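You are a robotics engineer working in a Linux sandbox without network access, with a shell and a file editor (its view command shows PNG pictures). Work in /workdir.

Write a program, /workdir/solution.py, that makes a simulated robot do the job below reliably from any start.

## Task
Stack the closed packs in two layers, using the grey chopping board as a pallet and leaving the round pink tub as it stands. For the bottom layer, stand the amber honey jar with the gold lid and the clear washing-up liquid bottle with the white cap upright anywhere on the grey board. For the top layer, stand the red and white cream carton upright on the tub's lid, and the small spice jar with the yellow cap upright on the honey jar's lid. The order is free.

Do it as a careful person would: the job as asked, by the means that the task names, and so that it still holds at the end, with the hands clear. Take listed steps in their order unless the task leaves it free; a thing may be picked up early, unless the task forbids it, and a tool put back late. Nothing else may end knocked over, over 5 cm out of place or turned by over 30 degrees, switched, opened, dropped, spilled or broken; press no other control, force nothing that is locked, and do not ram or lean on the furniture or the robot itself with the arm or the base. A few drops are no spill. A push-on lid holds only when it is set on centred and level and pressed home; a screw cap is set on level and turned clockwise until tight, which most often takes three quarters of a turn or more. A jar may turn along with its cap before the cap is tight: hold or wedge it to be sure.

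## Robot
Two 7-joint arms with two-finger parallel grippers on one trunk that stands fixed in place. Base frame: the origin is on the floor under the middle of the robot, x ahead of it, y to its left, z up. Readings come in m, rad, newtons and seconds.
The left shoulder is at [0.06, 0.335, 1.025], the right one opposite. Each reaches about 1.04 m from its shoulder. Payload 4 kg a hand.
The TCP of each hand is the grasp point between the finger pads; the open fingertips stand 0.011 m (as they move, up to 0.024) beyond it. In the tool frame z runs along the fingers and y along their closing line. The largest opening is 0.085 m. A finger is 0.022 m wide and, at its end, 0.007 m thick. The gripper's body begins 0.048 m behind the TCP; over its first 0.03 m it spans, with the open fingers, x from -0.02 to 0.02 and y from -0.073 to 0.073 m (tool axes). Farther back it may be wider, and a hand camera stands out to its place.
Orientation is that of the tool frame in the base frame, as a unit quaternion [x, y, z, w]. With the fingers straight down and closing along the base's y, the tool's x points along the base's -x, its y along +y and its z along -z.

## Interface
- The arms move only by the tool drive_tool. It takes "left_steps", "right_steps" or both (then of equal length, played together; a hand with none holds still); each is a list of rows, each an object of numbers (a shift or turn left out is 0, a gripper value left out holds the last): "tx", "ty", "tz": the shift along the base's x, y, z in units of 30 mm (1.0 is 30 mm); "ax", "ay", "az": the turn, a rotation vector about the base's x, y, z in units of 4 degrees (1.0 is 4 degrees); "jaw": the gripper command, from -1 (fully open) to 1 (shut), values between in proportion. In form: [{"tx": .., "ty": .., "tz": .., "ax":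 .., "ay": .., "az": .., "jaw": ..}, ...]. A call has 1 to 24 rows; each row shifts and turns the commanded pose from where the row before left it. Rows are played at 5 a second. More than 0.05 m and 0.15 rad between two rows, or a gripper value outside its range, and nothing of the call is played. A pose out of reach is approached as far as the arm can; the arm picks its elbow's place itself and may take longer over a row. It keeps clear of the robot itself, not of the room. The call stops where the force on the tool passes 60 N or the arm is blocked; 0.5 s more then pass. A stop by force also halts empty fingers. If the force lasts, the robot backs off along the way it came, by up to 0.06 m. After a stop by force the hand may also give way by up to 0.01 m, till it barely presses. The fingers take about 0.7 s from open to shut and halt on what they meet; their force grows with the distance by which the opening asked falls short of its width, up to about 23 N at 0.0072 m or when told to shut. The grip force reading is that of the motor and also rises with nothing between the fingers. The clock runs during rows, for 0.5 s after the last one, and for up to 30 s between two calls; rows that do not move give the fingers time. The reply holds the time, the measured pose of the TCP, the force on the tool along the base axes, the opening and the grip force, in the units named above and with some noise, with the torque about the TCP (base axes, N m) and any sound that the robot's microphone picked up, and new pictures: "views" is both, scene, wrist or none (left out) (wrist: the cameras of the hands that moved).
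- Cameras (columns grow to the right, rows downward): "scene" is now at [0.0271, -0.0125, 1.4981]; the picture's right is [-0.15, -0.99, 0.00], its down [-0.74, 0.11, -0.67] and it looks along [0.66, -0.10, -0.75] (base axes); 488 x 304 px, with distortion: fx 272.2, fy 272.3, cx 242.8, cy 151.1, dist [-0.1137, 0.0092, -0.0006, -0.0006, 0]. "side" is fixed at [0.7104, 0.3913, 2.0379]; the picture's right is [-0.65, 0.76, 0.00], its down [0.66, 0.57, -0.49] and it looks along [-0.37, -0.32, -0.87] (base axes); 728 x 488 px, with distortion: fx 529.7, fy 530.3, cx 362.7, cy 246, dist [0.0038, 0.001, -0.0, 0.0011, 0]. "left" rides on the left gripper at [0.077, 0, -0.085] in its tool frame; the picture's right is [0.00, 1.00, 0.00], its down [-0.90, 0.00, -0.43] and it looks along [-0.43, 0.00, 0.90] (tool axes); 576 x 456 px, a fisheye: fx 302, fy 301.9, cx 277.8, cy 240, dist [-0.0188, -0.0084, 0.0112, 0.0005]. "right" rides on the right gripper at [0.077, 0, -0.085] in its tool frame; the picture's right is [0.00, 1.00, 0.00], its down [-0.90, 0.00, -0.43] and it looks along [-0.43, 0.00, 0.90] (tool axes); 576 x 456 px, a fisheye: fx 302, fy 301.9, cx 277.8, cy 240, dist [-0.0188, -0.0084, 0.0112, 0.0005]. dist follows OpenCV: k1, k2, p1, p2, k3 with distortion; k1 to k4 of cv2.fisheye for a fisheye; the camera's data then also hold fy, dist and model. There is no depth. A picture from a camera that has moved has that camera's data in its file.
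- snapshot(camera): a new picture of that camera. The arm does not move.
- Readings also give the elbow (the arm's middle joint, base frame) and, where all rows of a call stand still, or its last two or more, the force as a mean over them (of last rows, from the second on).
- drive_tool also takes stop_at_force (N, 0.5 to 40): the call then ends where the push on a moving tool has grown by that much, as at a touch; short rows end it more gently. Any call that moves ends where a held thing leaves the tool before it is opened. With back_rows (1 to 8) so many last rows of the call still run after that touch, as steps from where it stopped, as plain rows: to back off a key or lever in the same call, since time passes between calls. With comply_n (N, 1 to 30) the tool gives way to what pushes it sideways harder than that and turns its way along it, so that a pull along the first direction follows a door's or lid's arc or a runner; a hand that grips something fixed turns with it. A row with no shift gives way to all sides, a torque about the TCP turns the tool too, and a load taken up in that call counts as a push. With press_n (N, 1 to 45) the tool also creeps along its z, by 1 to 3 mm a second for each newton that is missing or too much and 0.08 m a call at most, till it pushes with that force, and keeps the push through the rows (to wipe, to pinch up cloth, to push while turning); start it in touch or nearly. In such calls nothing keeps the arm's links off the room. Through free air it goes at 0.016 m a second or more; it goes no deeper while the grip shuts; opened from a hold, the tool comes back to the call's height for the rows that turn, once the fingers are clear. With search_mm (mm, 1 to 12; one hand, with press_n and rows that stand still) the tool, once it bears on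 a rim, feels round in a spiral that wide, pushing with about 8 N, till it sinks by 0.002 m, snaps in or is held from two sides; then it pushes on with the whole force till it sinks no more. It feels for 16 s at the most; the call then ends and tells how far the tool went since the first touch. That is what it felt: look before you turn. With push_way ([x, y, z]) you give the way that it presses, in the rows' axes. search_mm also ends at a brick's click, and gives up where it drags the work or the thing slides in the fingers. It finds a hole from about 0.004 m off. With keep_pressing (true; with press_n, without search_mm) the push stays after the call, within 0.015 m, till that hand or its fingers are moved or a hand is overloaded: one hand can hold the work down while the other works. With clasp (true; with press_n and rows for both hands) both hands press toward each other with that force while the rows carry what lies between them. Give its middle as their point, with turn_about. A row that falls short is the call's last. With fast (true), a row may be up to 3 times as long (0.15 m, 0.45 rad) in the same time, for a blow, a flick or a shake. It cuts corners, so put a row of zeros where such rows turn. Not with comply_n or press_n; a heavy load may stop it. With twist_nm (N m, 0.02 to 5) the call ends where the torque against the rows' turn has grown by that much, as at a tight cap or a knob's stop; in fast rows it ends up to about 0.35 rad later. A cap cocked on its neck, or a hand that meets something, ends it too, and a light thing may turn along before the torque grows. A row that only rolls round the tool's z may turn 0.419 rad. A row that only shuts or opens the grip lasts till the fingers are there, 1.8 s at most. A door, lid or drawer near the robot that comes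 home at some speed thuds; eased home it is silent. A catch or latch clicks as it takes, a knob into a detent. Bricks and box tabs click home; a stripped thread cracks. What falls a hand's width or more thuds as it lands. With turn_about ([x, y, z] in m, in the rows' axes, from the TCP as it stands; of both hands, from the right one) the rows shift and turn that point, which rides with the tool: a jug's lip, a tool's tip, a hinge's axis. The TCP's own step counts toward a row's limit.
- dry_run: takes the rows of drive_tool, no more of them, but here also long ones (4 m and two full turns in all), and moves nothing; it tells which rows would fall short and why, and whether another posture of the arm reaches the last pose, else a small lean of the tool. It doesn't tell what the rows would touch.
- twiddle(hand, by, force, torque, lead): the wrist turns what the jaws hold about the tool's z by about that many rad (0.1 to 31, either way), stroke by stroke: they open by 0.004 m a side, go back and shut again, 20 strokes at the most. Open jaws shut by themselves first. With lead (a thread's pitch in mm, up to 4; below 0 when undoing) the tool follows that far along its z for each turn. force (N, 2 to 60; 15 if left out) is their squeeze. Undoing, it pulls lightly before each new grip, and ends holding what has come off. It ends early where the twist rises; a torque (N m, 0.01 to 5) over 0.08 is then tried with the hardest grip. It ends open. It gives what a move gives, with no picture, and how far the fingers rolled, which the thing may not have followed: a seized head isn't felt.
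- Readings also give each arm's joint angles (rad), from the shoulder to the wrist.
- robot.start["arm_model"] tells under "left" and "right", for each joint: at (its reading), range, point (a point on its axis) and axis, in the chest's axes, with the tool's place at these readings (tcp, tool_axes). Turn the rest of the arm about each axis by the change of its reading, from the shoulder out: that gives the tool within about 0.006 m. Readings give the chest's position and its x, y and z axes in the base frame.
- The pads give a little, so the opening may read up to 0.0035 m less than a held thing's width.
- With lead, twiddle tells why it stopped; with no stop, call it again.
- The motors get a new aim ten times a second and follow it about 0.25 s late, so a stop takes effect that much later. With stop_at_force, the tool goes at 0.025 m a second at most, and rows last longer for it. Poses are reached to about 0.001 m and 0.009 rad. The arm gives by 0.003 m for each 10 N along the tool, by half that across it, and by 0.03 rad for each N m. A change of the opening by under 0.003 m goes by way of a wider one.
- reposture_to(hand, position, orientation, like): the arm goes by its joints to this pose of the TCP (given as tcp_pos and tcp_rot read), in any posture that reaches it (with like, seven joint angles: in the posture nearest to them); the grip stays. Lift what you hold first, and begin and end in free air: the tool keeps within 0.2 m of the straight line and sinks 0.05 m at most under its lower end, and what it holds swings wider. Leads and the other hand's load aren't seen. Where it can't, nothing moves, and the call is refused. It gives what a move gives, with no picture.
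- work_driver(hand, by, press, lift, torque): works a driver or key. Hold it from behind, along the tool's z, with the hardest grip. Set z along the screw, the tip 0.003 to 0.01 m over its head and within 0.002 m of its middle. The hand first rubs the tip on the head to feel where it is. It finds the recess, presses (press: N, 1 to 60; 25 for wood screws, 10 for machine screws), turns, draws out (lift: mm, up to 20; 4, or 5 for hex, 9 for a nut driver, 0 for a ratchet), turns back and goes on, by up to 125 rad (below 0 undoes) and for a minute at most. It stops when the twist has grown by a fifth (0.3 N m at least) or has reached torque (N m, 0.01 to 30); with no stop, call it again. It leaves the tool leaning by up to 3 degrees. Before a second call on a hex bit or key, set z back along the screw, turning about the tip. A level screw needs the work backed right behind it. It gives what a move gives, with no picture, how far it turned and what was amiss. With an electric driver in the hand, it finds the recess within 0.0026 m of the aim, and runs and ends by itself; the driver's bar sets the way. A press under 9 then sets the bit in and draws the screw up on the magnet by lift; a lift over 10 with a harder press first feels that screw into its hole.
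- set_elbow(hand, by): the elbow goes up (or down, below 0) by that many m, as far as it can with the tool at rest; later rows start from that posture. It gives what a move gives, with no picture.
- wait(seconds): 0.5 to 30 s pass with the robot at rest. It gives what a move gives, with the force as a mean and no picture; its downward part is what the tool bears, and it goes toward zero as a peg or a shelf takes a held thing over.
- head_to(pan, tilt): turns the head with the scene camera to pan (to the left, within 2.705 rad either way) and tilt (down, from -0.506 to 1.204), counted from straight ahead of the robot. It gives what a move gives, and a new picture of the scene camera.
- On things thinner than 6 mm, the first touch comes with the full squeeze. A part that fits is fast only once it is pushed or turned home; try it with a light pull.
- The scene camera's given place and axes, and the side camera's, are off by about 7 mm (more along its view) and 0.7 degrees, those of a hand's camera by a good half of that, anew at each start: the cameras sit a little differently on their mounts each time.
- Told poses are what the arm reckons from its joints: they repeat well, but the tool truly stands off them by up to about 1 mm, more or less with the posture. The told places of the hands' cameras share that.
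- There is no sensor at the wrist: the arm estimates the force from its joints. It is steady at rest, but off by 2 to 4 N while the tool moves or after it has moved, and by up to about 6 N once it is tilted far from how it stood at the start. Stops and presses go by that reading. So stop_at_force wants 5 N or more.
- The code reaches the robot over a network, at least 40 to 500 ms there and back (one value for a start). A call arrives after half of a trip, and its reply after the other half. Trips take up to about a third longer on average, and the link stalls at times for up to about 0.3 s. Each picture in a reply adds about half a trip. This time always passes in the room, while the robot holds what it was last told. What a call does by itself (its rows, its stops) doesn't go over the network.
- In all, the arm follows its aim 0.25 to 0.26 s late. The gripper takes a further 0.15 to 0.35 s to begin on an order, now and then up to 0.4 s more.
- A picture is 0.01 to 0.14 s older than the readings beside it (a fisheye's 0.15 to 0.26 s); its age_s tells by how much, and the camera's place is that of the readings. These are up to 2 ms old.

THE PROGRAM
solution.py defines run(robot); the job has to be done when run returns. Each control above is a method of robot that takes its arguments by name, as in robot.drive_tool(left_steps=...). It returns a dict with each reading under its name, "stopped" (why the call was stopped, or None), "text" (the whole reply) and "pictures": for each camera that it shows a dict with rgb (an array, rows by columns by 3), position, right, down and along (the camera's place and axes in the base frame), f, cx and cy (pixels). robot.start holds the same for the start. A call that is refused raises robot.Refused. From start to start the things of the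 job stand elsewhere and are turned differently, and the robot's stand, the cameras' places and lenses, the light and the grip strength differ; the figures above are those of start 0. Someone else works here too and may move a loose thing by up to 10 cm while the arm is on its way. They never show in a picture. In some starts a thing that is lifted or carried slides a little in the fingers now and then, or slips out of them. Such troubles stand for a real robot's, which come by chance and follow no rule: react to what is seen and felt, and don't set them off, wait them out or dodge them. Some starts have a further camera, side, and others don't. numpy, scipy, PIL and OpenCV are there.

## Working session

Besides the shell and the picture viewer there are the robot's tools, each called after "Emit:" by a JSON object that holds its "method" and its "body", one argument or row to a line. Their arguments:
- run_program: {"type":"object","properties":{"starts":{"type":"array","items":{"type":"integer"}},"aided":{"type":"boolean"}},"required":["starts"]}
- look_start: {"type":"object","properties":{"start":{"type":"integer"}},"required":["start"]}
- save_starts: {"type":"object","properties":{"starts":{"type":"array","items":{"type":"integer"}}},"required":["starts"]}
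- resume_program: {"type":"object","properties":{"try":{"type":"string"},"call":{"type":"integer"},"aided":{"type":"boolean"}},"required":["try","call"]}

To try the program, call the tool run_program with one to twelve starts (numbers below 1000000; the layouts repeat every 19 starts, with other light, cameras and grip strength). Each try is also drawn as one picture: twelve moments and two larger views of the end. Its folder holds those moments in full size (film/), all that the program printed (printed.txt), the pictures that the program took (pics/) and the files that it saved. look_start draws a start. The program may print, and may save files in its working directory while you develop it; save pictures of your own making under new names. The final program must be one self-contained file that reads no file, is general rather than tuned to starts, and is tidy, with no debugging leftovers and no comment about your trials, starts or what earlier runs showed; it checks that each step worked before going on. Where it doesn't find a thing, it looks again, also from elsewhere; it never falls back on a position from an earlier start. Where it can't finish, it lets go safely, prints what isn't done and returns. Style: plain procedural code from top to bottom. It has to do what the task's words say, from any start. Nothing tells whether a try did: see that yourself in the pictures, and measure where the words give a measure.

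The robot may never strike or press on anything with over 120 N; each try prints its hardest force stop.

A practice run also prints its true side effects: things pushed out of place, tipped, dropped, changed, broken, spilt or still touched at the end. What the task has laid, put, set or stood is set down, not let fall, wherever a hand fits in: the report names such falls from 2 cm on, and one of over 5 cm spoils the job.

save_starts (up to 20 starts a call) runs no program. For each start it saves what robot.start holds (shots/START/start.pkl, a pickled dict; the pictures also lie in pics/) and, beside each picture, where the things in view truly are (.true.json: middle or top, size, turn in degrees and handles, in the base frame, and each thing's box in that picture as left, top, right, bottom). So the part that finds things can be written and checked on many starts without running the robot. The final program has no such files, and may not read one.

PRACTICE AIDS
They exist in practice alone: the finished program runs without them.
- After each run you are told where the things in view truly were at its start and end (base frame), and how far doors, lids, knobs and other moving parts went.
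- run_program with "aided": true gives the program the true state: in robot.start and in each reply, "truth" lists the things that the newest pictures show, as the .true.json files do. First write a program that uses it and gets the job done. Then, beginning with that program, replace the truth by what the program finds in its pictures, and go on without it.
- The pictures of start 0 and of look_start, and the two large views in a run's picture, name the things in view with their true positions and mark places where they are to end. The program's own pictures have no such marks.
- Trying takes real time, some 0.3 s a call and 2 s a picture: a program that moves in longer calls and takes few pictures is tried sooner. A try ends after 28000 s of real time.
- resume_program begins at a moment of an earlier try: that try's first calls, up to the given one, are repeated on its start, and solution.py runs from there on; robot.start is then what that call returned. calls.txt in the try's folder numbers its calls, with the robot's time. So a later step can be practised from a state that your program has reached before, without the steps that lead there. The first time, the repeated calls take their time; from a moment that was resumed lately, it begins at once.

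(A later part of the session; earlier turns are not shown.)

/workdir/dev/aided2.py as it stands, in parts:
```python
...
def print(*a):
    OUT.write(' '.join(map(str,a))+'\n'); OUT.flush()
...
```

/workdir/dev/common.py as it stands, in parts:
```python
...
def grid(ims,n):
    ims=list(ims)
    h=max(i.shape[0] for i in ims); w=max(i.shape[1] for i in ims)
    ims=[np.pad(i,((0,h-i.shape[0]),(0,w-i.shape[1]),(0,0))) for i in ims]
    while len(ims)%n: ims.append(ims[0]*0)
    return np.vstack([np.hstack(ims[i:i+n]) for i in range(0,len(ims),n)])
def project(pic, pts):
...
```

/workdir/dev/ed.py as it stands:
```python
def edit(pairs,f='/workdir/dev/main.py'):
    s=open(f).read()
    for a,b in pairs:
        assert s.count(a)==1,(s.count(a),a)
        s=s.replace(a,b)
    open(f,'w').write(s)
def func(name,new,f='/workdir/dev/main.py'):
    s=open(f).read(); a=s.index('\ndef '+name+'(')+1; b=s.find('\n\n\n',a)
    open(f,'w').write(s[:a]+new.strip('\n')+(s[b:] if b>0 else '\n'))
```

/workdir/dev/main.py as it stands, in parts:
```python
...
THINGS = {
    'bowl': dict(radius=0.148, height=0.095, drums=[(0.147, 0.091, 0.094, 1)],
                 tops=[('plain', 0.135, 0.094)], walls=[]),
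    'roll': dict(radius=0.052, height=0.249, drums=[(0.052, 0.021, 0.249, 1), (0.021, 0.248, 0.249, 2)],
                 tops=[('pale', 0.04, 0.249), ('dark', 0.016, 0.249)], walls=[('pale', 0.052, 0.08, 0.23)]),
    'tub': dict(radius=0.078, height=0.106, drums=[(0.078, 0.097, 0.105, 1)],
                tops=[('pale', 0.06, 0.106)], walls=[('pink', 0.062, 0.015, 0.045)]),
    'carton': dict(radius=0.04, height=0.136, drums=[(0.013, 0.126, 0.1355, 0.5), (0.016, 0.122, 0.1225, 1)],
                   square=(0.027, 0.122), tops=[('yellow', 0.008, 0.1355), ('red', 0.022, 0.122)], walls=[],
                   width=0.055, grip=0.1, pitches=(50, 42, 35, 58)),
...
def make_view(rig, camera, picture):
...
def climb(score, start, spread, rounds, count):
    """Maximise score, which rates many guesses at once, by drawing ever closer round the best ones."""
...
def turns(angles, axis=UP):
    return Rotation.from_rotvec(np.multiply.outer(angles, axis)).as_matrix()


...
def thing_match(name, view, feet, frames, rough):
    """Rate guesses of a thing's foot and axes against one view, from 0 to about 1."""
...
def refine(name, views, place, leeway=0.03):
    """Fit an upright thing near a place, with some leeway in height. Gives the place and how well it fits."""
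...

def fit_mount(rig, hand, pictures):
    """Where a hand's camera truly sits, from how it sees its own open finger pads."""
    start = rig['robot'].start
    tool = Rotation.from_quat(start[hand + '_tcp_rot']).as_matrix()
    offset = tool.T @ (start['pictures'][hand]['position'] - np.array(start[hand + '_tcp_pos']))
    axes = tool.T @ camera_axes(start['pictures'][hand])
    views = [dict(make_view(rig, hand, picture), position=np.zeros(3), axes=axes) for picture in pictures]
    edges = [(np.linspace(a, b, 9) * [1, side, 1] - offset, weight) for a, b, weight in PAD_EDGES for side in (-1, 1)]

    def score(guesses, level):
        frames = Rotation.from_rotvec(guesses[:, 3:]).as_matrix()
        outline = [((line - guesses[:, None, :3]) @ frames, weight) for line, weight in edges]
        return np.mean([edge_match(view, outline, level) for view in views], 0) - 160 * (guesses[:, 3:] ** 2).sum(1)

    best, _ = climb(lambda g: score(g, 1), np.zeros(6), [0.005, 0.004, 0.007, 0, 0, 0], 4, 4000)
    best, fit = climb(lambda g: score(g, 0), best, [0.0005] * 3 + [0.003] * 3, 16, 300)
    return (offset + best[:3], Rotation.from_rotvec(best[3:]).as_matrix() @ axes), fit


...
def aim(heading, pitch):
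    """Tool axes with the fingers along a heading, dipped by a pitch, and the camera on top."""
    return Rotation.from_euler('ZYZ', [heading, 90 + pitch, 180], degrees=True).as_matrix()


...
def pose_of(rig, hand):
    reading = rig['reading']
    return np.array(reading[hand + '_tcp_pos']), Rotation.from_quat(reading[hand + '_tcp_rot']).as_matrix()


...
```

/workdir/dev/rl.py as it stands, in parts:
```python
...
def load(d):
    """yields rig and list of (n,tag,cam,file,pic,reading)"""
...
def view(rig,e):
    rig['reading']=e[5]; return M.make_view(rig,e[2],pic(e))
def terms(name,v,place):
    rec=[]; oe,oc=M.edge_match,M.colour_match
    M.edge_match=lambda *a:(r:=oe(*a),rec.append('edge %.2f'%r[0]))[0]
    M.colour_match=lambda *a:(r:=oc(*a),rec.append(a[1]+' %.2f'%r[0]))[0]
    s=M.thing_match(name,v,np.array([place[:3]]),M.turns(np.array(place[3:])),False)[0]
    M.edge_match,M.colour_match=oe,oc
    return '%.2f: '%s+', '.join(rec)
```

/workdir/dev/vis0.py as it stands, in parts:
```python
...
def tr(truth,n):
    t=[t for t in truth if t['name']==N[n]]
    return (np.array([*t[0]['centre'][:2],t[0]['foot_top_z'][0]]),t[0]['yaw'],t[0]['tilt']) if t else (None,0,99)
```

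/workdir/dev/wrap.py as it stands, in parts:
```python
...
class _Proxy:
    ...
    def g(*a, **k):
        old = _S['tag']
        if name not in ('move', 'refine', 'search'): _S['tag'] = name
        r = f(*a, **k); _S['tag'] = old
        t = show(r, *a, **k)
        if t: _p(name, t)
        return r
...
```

View /workdir/runs/006_start22/film.png

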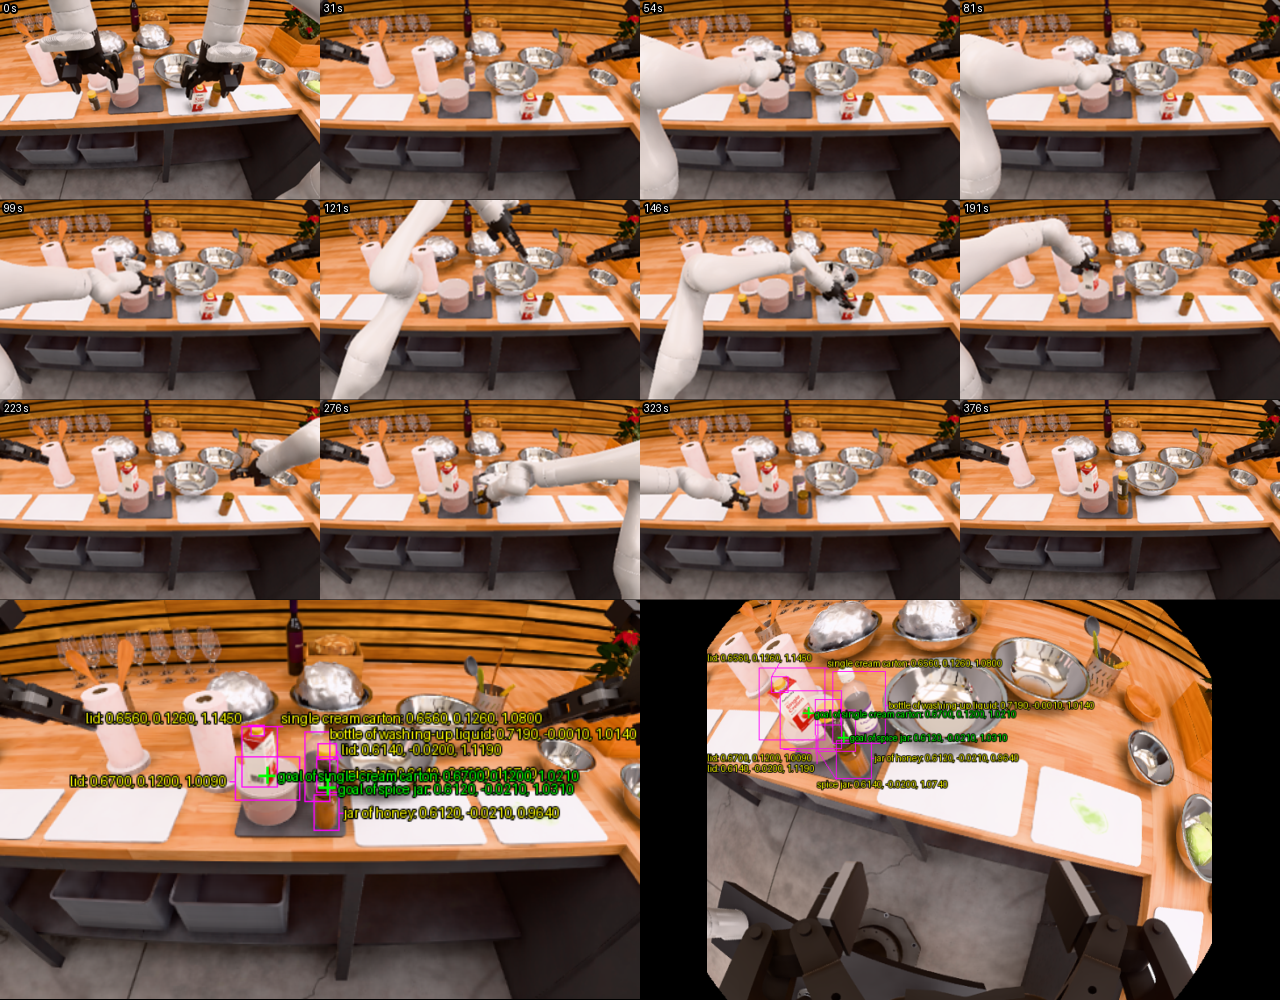

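```bash
cd /workdir/dev && export OMP_NUM_THREADS=1 OPENBLAS_NUM_THREADS=1 && for s in 20 23; do grep -h "check_hold bottle\|grasp bottle" ../runs/006_start$s/out.txt | cut -c1-130; grep -m1 carry ../runs/006_start$s/out.txt; done; grep "find_board\|find_all bottle" ../runs/006_start23/out.txt | cut -c1-80; cat > ov.py <<'E'
from rl import *
import common,sys
def draw(name,v,place,im,col,sc):
    oe=M.edge_match
    def e(view,outline,level):
        for l,w in outline:
            if np.max(w)>0:
                for u in M.project(view,l[0]): cv2.circle(im,tuple(np.round((u+.5)*sc-.5).astype(int).tolist()),1,col,-1)
        return oe(view,outline,level)
    M.edge_match=e; M.thing_match(name,v,np.array([place[:3]]),M.turns(np.array(place[3:])),False); M.edge_match=oe
def inhand(d,name,ns):
    rig,L=load(d); ims=[]
    for e in L:
        if e[0] in ns:
            v=view(rig,e); tcp,tool=M.pose_of(rig,e[2]); th=M.THINGS[name]
            fits=[M.refine(name,[v],np.append(tcp-g*M.UP,np.arctan2(tool[1,2],tool[0,2]))) for g in np.arange(th['grip'],th['height'],.008)]
            pl,f=max(fits,key=lambda x:x[1]); print(e[0],((pl[:3]+th['height']*M.UP-tcp)@tool*1000).round(1),terms(name,v,pl))
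            im=cv2.resize(v['rgb'],None,fx=1.5,fy=1.5); draw(name,v,pl,im,(0,0,255),1.5); ims.append(im[200:,200:660])
    return ims
E
python - <<'E'
from ov import *
ims=inhand('006_start22','carton',(58,76,78,83))+inhand('006_start23','bottle',(26,28,30,32,34,36,37))[-4:]
cv2.imwrite('/tmp/a.png',common.grid(ims,4)[...,::-1])
E
```

```text
 26   56.5 refine   grasp bottle ([903 75 900 0] 0.58)
 28   58.4 check_hold bottle [903 75 924 -300] rel [0 -0 -135] pitch 22.1  w 0.0616 F [-0.4, 2.6, -6.9]
 30   62.1 check_hold bottle [858 73 923 -327] rel [0 -1 -136] pitch 22.1  w 0.0616 F [0.6, 2.2, -3.8]
 32   66.0 check_hold bottle [808 70 924 -352] rel [0 -0 -135] pitch 22.1  w 0.0616 F [0.4, 3.1, -4.6]
 34   69.7 check_hold bottle [764 58 924 -382] rel [0 -1 -135] pitch 22.1  w 0.0616 F [0.5, 3.1, -4.5]
 36   73.8 check_hold bottle [717 51 924 -403] rel [0 -0 -136] pitch 19.8  w 0.0616 F [1.7, 1.8, -5.9]
 39   80.1 check_hold bottle [724 47 909 -408] rel [0 0 -135] pitch 20.2  w 0.0616 F [1.6, 3.1, -3.7]
 36   73.8 carry [722 48 908]
 26   53.9 refine   grasp bottle ([726 84 901 0] 0.78)
 28   55.8 check_hold bottle [726 84 924 -353] rel [-0 0 -135] pitch 28.0  w 0.0608 F [-0.1, -2.7, -4.9]
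 30   60.3 check_hold bottle [690 51 924 -424] rel [-0 -0 -135] pitch 28.0  w 0.0608 F [-0.4, -2.3, -3.4]
 32   64.8 check_hold bottle [654 20 924 -488] rel [-0 -0 -135] pitch 28.0  w 0.0608 F [1.0, -2.3, -2.7]
 34   68.6 check_hold bottle [630 0 924 -527] rel [-0 0 -135] pitch 28.0  w 0.0608 F [1.3, -2.0, -2.6]
 37   74.5 check_hold bottle [630 -1 909 -531] rel [-0 -0 -135] pitch 28.0  w 0.0608 F [1.6, -2.9, -2.5]
 34   68.6 carry [631 -1 908]
 14   26.4 refine   find_all bottle ([740 84 902 0] 0.51)
 14   26.4 find_board ([581 65 908 -11] 0.56)
 44   86.5 refine   find_all bottle ([640 -1 908 -531] 0.58)
 44   86.5 find_board ([579 65 908 -18] 0.50)
 88  160.7 refine   find_all bottle ([646 4 902 0] 0.52)
 88  160.7 find_board ([571 66 908 -3] 0.50)
140  249.6 refine   find_all bottle ([640 0 907 0] 0.54)
140  249.6 find_board ([578 66 908 -7] 0.47)
186  329.8 refine   find_all bottle ([640 -1 907 0] 0.53)
186  329.8 find_board ([579 66 908 -6] 0.46)
58 [ 27.6   0.8 -22. ] 0.59: edge 0.47, yellow 1.00, red 0.98
76 [ 27.8   0.4 -23.6] 0.61: edge 0.49, yellow 1.00, red 1.00
78 [ 26.5   0.2 -26.2] 0.61: edge 0.48, yellow 1.00, red 1.00
83 [ 26.5   0.6 -28.2] 0.59: edge 0.46, yellow 1.00, red 1.00
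26 [ 71.4  -0.  -38.1] 0.78: edge 0.67, white 1.00, pale 1.00, grey 1.00, plain 0.93
28 [ 71.4  -0.  -38.2] 0.78: edge 0.67, white 1.00, pale 1.00, grey 1.00, plain 0.94
30 [ 71.4   0.1 -38.2] 0.74: edge 0.63, white 1.00, pale 1.00, grey 1.00, plain 0.91
32 [ 71.4   0.  -38.1] 0.70: edge 0.59, white 1.00, pale 1.00, grey 1.00, plain 1.00
34 [ 71.3  -0.1 -38.1] 0.73: edge 0.62, white 1.00, pale 0.99, grey 1.00, plain 1.00
37 [ 71.4   0.  -38.2] 0.71: edge 0.60, white 1.00, pale 1.00, grey 1.00, plain 1.00
```

View /tmp/a.png

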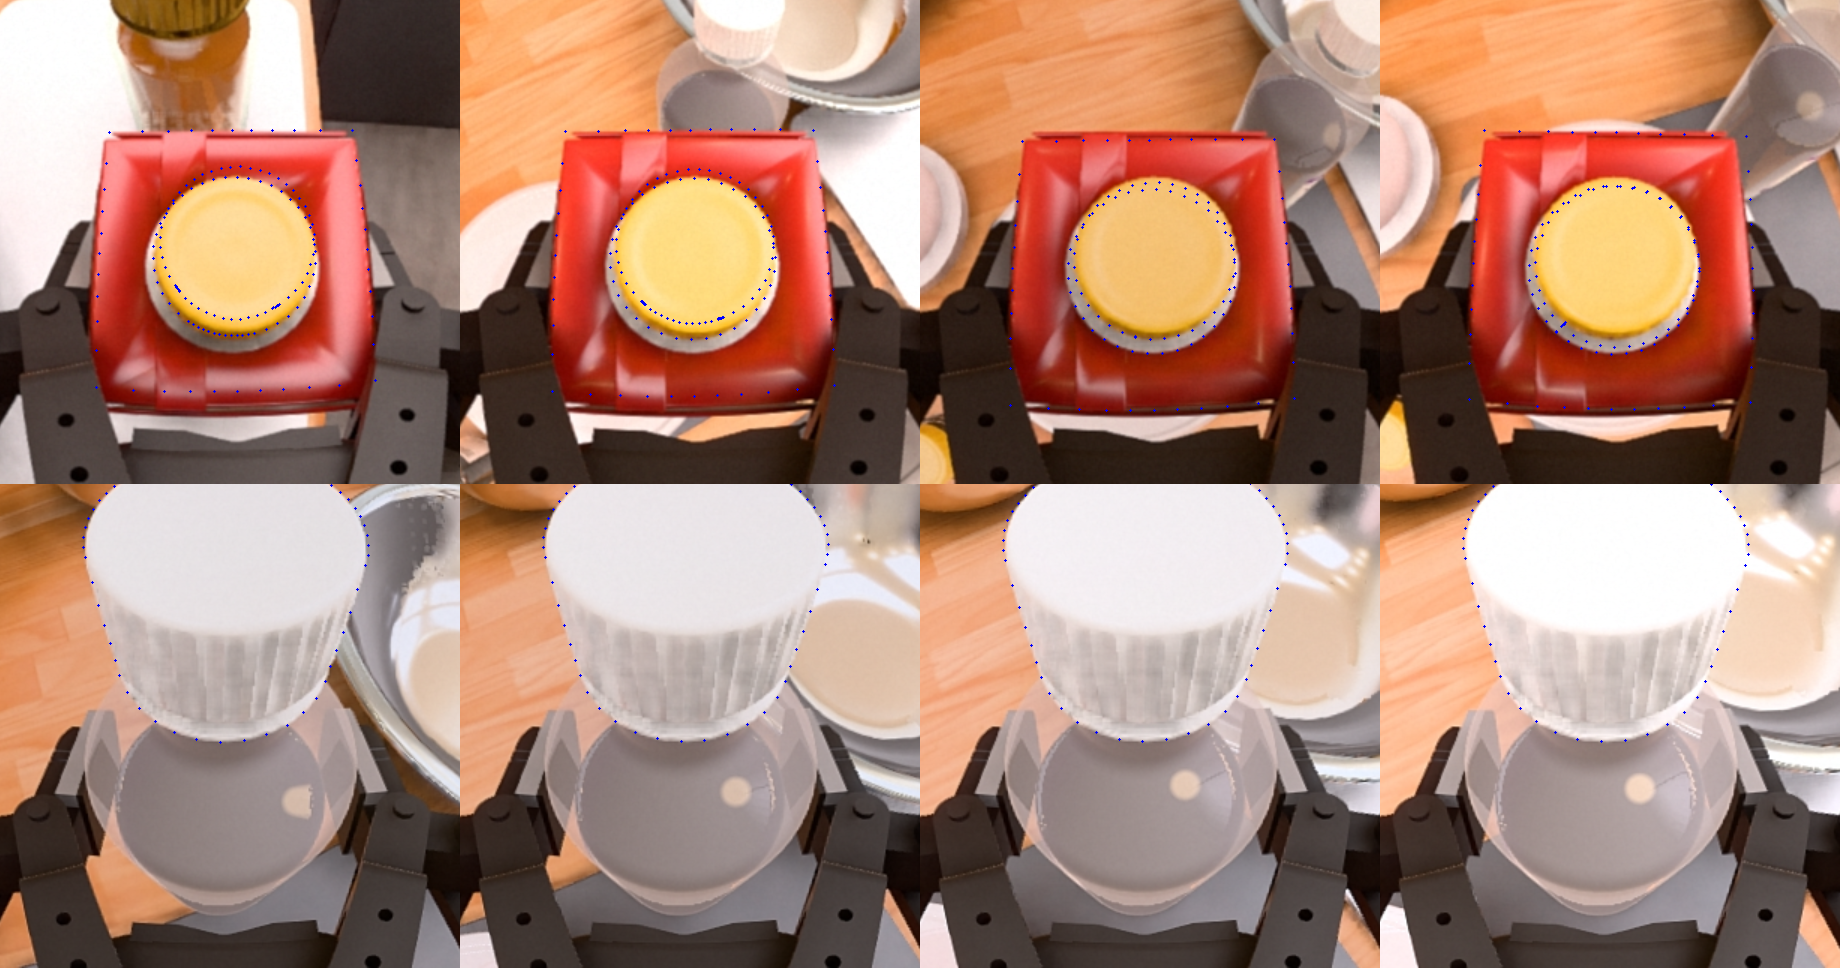

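```bash
cd /workdir/dev && export OMP_NUM_THREADS=1 OPENBLAS_NUM_THREADS=1 && cat > t8.py <<'E'
# radial edge profile of the carton's top parts at the true pose
import pickle
from vis0 import tr
import main as M, numpy as np
np.set_printoptions(precision=2,suppress=True,linewidth=220)
MO=pickle.load(open('mounts_004.pkl','rb')); V=[]
for d,t,c,p,r,T in pickle.load(open('inhand.pkl','rb')):
    if t in('carton shut','carton at'):
        v=M.make_view(dict(mounts=MO[d],reading=r),c,p); tp,yaw,_=tr(T,'carton'); V.append((v,np.r_[tp,np.radians(yaw)]))
import rl
rig,L=rl.load('006_start22')
for e in L:
    if e[0] in(54,56,58): V+=[(rl.view(rig,e),np.array([.580,-.225,.908,np.radians(2)]))]*2
th=M.THINGS['carton']
def setp(q):
    th['drums']=[(q[0],q[1],q[2],1),(q[3],q[4]-.0005,q[4],.7)]; th['square']=(q[5],q[6])
q=np.array([.0133,.126,.135,.016,.1225,.0274,.122])
P=[p for v,p in V]
for it in range(3):
    setp(q)
    P=[M.climb(lambda g:M.thing_match('carton',v,g[:,:3],M.turns(g[:,3]),False),p,[.0006,.0006,0,.01],8,300)[0] for (v,_),p in zip(V,P)]
    for i in (0,3,5,1,2,4,6):
        res=[]
        for dq in np.linspace(-1,1,11)*(.0006 if i in(0,3,5) else .0015):
            qq=q.copy(); qq[i]+=dq; setp(qq)
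            res.append((np.mean([M.thing_match('carton',v,p[None,:3],M.turns(p[3:]),False) for (v,_),p in zip(V,P)]),dq))
        q[i]+=max(res)[1]
    print(q*1000,max(res)[0])
E
python t8.py; python - <<'E'
from ov import *
ims=inhand('006_start20','bottle',(26,34,36,39))
cv2.imwrite('/tmp/a.png',common.grid(ims,4)[...,::-1])
E
```

```text
[ 13.06 124.5  135.    16.12 122.5   27.28 122.  ] 0.5990331337510489
[ 13.06 123.6  134.7   16.12 122.5   27.16 122.  ] 0.6341087736779395
[ 13.06 123.6  134.7   16.12 122.8   27.16 121.7 ] 0.6425313755698506
26 [ 74.5   0.6 -30. ] 0.58: edge 0.49, white 1.00, pale 1.00, grey 0.93, plain 0.88
34 [ 74.7   0.5 -30.3] 0.68: edge 0.57, white 1.00, pale 1.00, grey 0.98, plain 0.96
36 [ 75.1   0.3 -26.9] 0.54: edge 0.43, white 1.00, pale 1.00, grey 1.00, plain 1.00
39 [ 75.8  -0.1 -27.8] 0.52: edge 0.45, white 1.00, pale 1.00, grey 0.96, plain 0.78
```

View /tmp/a.png

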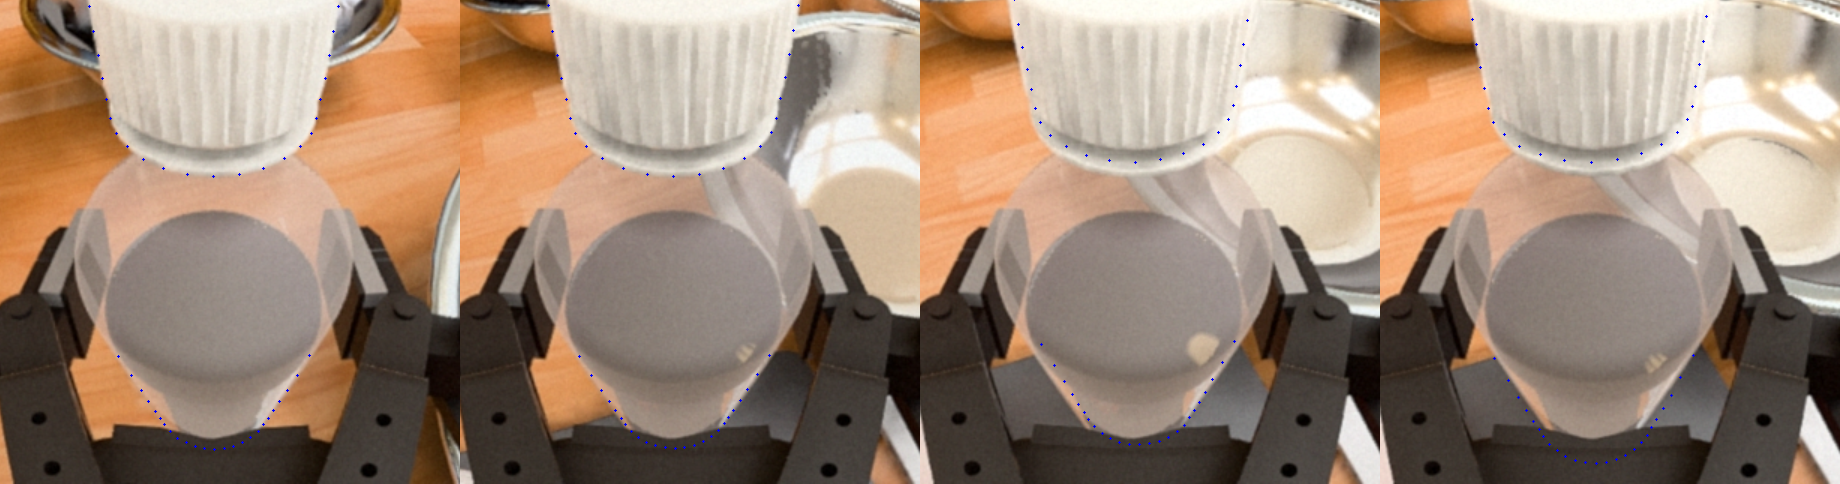

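```bash
cd /workdir/dev && export OMP_NUM_THREADS=1 OPENBLAS_NUM_THREADS=1 && python - <<'E'
import rl
for s in(20,22,23,24,25,26): rl.load(f'006_start{s}')
rl.load('005_start21')
from ed import *
edit([("drums=[(0.013, 0.126, 0.1355, 0.5), (0.016, 0.122, 0.1225, 1)]","drums=[(0.0131, 0.124, 0.135, 1), (0.0161, 0.122, 0.123, 0.7)]"),
("square=(0.027, 0.122)","square=(0.0272, 0.122)"),
('''def fit_mount(''','''def find_held(name, view, tcp, tool):
    """Fit a pack between the pads, where it can only have moved up or down and to or fro."""
    pack = THINGS[name]
    frame = turns(np.arctan2(tool[1, 2], tool[0, 2]))

    def score(shifts):
        return thing_match(name, view, tcp + shifts @ frame.T, np.tile(frame, (len(shifts), 1, 1)), False)

    lines = np.stack(np.meshgrid(np.arange(-0.015, 0.015, 0.0004), 0, -np.arange(pack['grip'] - 0.01, pack['height'], 0.001),
                                 indexing='ij'), -1)
    shifts = lines.reshape(-1, 3)
    scores, fits = score(shifts), []
    for _ in range(6):
        peak = shifts[np.argmax(scores)]
        scores[(abs(shifts - peak) < [0.0015, 1, 0.004]).all(1)] = 0
        fits.append(climb(score, peak, [0.0005, 0.0006, 0.0015], 7, 120))
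    shift, fit = max(fits, key=lambda found: found[1])
    return tcp + frame @ shift, fit


def fit_mount(''')])
E
cat > t9.py <<'E'
import sys,time,pickle
from vis0 import tr
import main as M, numpy as np, rl, glob
np.set_printoptions(precision=1,suppress=True,linewidth=220)
MO=pickle.load(open('mounts_004.pkl','rb')); ST={}
if len(sys.argv)<3:
  for d,t,c,p,r,T in pickle.load(open('inhand.pkl','rb')):
    n,s=t.split()
    if s=='at': continue
    rig=dict(mounts=MO[d],reading=r); v=M.make_view(rig,c,p); tcp,tool=M.pose_of(rig,c)
    tp,yaw,tilt=tr(T,n); t0=time.time()
    pl,f=M.find_held(n,v,tcp,tool)
    fw=np.cross(M.UP,tool[:,1]); e=np.array([(pl[:3]-tp)@fw,pl[2]-tp[2]])*1000
    if s=='shut': e0=e
    ST.setdefault(n,[]).append((f*100,*e,*(e-e0),time.time()-t0))
    if np.abs(e-e0).max()>2: print(d,t,e,e0,round(f,2),tilt)
  for n,a in ST.items(): print(n,*np.percentile(a,[0,50,100],axis=0).T)
for d in sorted(glob.glob(f'../runs/{sys.argv[1]}_*')):
    rig,L=rl.load(d[8:]); names={int(l.split()[0]):[w for w in l.split() if w in M.GOALS][0] for l in open(d+'/out.txt') if 'check_hold' in l or 'refine   grasp' in l}
    S={}
    for e in L:
        if e[0] in names:
            n=names[e[0]]; v=rl.view(rig,e); tcp,tool=M.pose_of(rig,e[2]); pl,f=M.find_held(n,v,tcp,tool)
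            top=(pl+M.THINGS[n]['height']*M.UP-tcp)@tool
            pitch=round(np.degrees(np.arcsin(-tool[2,2]))) if n not in S else pitch
            S.setdefault(n,[]).append((*(M.aim(0,pitch)@top*1000),f*100))
    print(d[8:],*[f'{n} {np.ptp(a,axis=0)[:3]} {np.min(a,0)[3]:.0f}' for n,a in S.items()])
E
python t9.py 006
```

```text
004_start11 carton carried [ 0.6 -1.8] [-1.6 -2.9] 0.46 0
004_start12 carton carried [-0.5  1.8] [ 1.7 -3.3] 0.54 1
004_start14 carton lifted [-1.9 -2.7] [-0.2  2. ] 0.53 0
004_start7 carton carried [ 2.5 -5.2] [ 0.  -2.6] 0.48 1
004_start8 carton carried [-2.3 -2.9] [ 0.3 -1.6] 0.56 0
004_start8 spice carried [10.9  3.9] [ 0.2 -0.7] 0.8 13
004_start9 bottle carried [-6.8  1.3] [0.  1.1] 0.63 4
bottle [56.9 68.7 86.7] [-6.8  0.   1. ] [-1.5  0.4  1.3] [-6.9  0.   1.6] [-0.5  0.   0.8] [0.1 0.1 0.2]
carton [46.4 59.4 70.1] [-2.3 -0.1  2.5] [-5.2 -1.5  2. ] [-2.7  0.   2.4] [-4.7  0.   5.1] [0.1 0.1 0.1]
honey [68.8 82.8 90.5] [-1.2 -0.2  0.7] [-1.6 -0.1  1.4] [-1.2  0.   0.4] [-1.3  0.   1.1] [0.1 0.1 0.1]
spice [73.2 82.3 88.2] [-0.7  0.1 10.9] [-1.2 -0.5  3.9] [-0.9  0.  10.6] [-0.6  0.   4.7] [0.1 0.1 0.1]
006_start20 bottle [2.6 0.7 0.3] 52 carton [0.5 1.3 0.9] 56 honey [0.3 0.1 0.7] 84 spice [2.8 0.2 2.2] 82
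006_start22 bottle [0.2 0.1 0.1] 65 carton [4.3 2.1 6.5] 56 honey [0.6 0.3 1. ] 77 spice [0.2 0.1 0.2] 78
006_start23 bottle [0.1 0.2 0.1] 70 carton [0.4 0.6 4.1] 53 honey [0.5 0.2 0.8] 86 spice [0.1 0.1 0.3] 77
006_start24 bottle [0.2 0.1 0.2] 62 carton [1.6 0.4 4.8] 46 honey [0.5 0.1 1.2] 73 spice [0.2 0.1 0.2] 78
006_start25 bottle [0.2 0.1 0.1] 61 carton [0.2 0.2 0.7] 60 honey [0.6 0.3 1.2] 75 spice [0.2 0.2 0.2] 73
006_start26 bottle [0.  0.  0.1] 63 carton [2.5 1.7 8.5] 53 honey [2.  0.3 1.8] 79 spice [1.6 0.2 0.2] 80
```

```bash
cd /workdir/dev && export OMP_NUM_THREADS=1 OPENBLAS_NUM_THREADS=1 && cat > t10.py <<'E'
import sys,time,pickle,copy
from vis0 import tr
import main as M, numpy as np, rl, glob
np.set_printoptions(precision=1,suppress=True,linewidth=220)
MO=pickle.load(open('mounts_004.pkl','rb'))
n=sys.argv[1]; th0=copy.deepcopy(M.THINGS[n])
def var(**k):
    t=dict(th0,**k)
    if t.get('square',1) is None: del t['square']
    return t
if n=='carton':
  rings=[('yellow',.012,.135),('red',.018,.122),('red',.025,.122)]
  VAR={'base':var(),'nosq':var(square=None),'rings':var(tops=rings),'rings nosq':var(tops=rings,square=None),
     'y.0115':var(tops=[('yellow',.0115,.135),('red',.019,.122)]),'y.0115 nosq':var(tops=[('yellow',.0115,.135),('red',.019,.122)],square=None),
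     'cap only':var(tops=rings,square=None,drums=[(.0133,.125,.135,1)]),'old+r':var(tops=rings,drums=[(0.013, 0.126, 0.1355, 0.5), (0.016, 0.122, 0.1225, 1)],square=(.027,.122))}
else:
  VAR={'base':var()}
  for z in(.1965,.1975,.1985): VAR[z]=var(drums=[(.0155,.1935,.2155,1),(.015,z,.2155,.5)])
  VAR['top']=var(tops=[('white',.014,.2155)])
A={k:[] for k in VAR}; B={k:{} for k in VAR}
for d,t,c,p,r,T in pickle.load(open('inhand.pkl','rb')):
    if t.split()[0]!=n or t.endswith('at'): continue
    rig=dict(mounts=MO[d],reading=r); v=M.make_view(rig,c,p); tcp,tool=M.pose_of(rig,c); tp,_,tilt=tr(T,n)
    if tilt>1: continue
    for k in VAR:
        M.THINGS[n]=VAR[k]; pl,f=M.find_held(n,v,tcp,tool); A[k].append([(pl-tp)@np.cross(M.UP,tool[:,1])*1000,(pl-tp)[2]*1000,f*100])
for d in sorted(glob.glob('../runs/006_*')):
    rig,L=rl.load(d[8:]); ns={int(l.split()[0]) for l in open(d+'/out.txt') if 'check_hold '+n in l or 'refine   grasp '+n in l}; pitch=None
    for e in L:
        if e[0] in ns:
            v=rl.view(rig,e); tcp,tool=M.pose_of(rig,e[2]); pitch=pitch or np.degrees(np.arcsin(-tool[2,2]))
            for k in VAR:
                M.THINGS[n]=VAR[k]; pl,f=M.find_held(n,v,tcp,tool); B[k].setdefault(d,[]).append(M.aim(0,pitch)@((pl+th0['height']*M.UP-tcp)@tool)*1000)
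for k in VAR: print(k,*np.percentile(A[k],[0,50,100],axis=0).T,*np.array([np.ptp(a,axis=0)[::2] for a in B[k].values()]).T)
E
python t10.py carton & python t10.py bottle > /tmp/b.txt; wait; cat /tmp/b.txt
```

```text
base [-2.3 -0.1  2.5] [-5.2 -1.5  2. ] [46.4 59.4 70.1] [0.5 4.4 0.4 1.6 0.2 2.6] [0.9 6.5 4.1 4.8 0.7 8.5]
nosq [-1.2 -0.   1.1] [-1.7 -0.6  0.5] [61.  80.7 87.9] [0.3 1.8 0.2 1.4 0.2 1.3] [1.3 5.  1.  4.5 0.8 6.2]
rings [-1.2  0.   1.2] [-3.6 -1.2  1.9] [48.  57.3 71. ] [0.4 3.2 0.5 0.8 0.2 2.2] [ 0.9  1.9  3.3  1.4  0.6 10.4]
rings nosq [-1.2 -0.   1.1] [-1.6 -0.6  0.5] [60.6 81.4 87.3] [0.3 0.9 0.2 0.8 0.1 1.3] [1.2 0.9 0.8 0.4 0.8 6.3]
y.0115 [-2.3 -0.2  1.7] [-3.3 -1.3  1. ] [50.  58.4 68.9] [0.4 1.7 0.2 0.8 0.2 3.6] [ 0.7  3.3  2.6  1.3  0.7 10.8]
y.0115 nosq [-1.2 -0.1  1. ] [-2.1 -0.5  0.7] [61.1 79.3 87.3] [0.3 1.5 0.2 0.8 0.1 1.2] [1.6 4.5 0.8 0.4 0.6 6.4]
cap only [-1.4  0.3  1.9] [-3.1  1.6  4.3] [67.2 77.8 92. ] [0.9 1.4 1.2 1.7 0.1 1.1] [4.3 3.  6.2 4.6 0.2 6.1]
old+r [-1.3 -0.   0.9] [-2.3 -0.4  2.3] [49.6 57.2 71.2] [0.5 3.1 0.7 1.  0.2 2.2] [ 0.7  2.1  3.2  1.8  0.6 10.6]
base [-0.7  0.   1. ] [-1.5  0.3  1.1] [56.9 68.8 86.7] [2.6 0.2 0.1 0.2 0.2 0. ] [0.3 0.1 0.1 0.2 0.1 0.1]
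0.1965 [-0.8 -0.   0.9] [-1.3  0.4  1.3] [48.7 59.1 70.9] [2.6 0.1 0.1 0.1 0.2 0.1] [0.2 0.1 0.1 0.2 0.1 0.1]
0.1975 [-0.8  0.   0.9] [-1.3  0.4  1.2] [47.5 57.5 69.7] [2.7 0.1 0.  0.2 0.2 0.1] [0.3 0.1 0.1 0.2 0.2 0.1]
0.1985 [-0.8 -0.   0.9] [-1.4  0.4  1.2] [46.  56.4 68.1] [2.8 0.1 0.1 0.1 0.3 0.1] [0.3 0.1 0.2 0.2 0.1 0.1]
top [-0.7  0.   0.9] [-1.5  0.4  1.1] [56.9 68.8 86.6] [2.7 2.6 0.1 2.2 0.2 0. ] [0.4 4.2 0.1 0.7 0.1 0. ]
```

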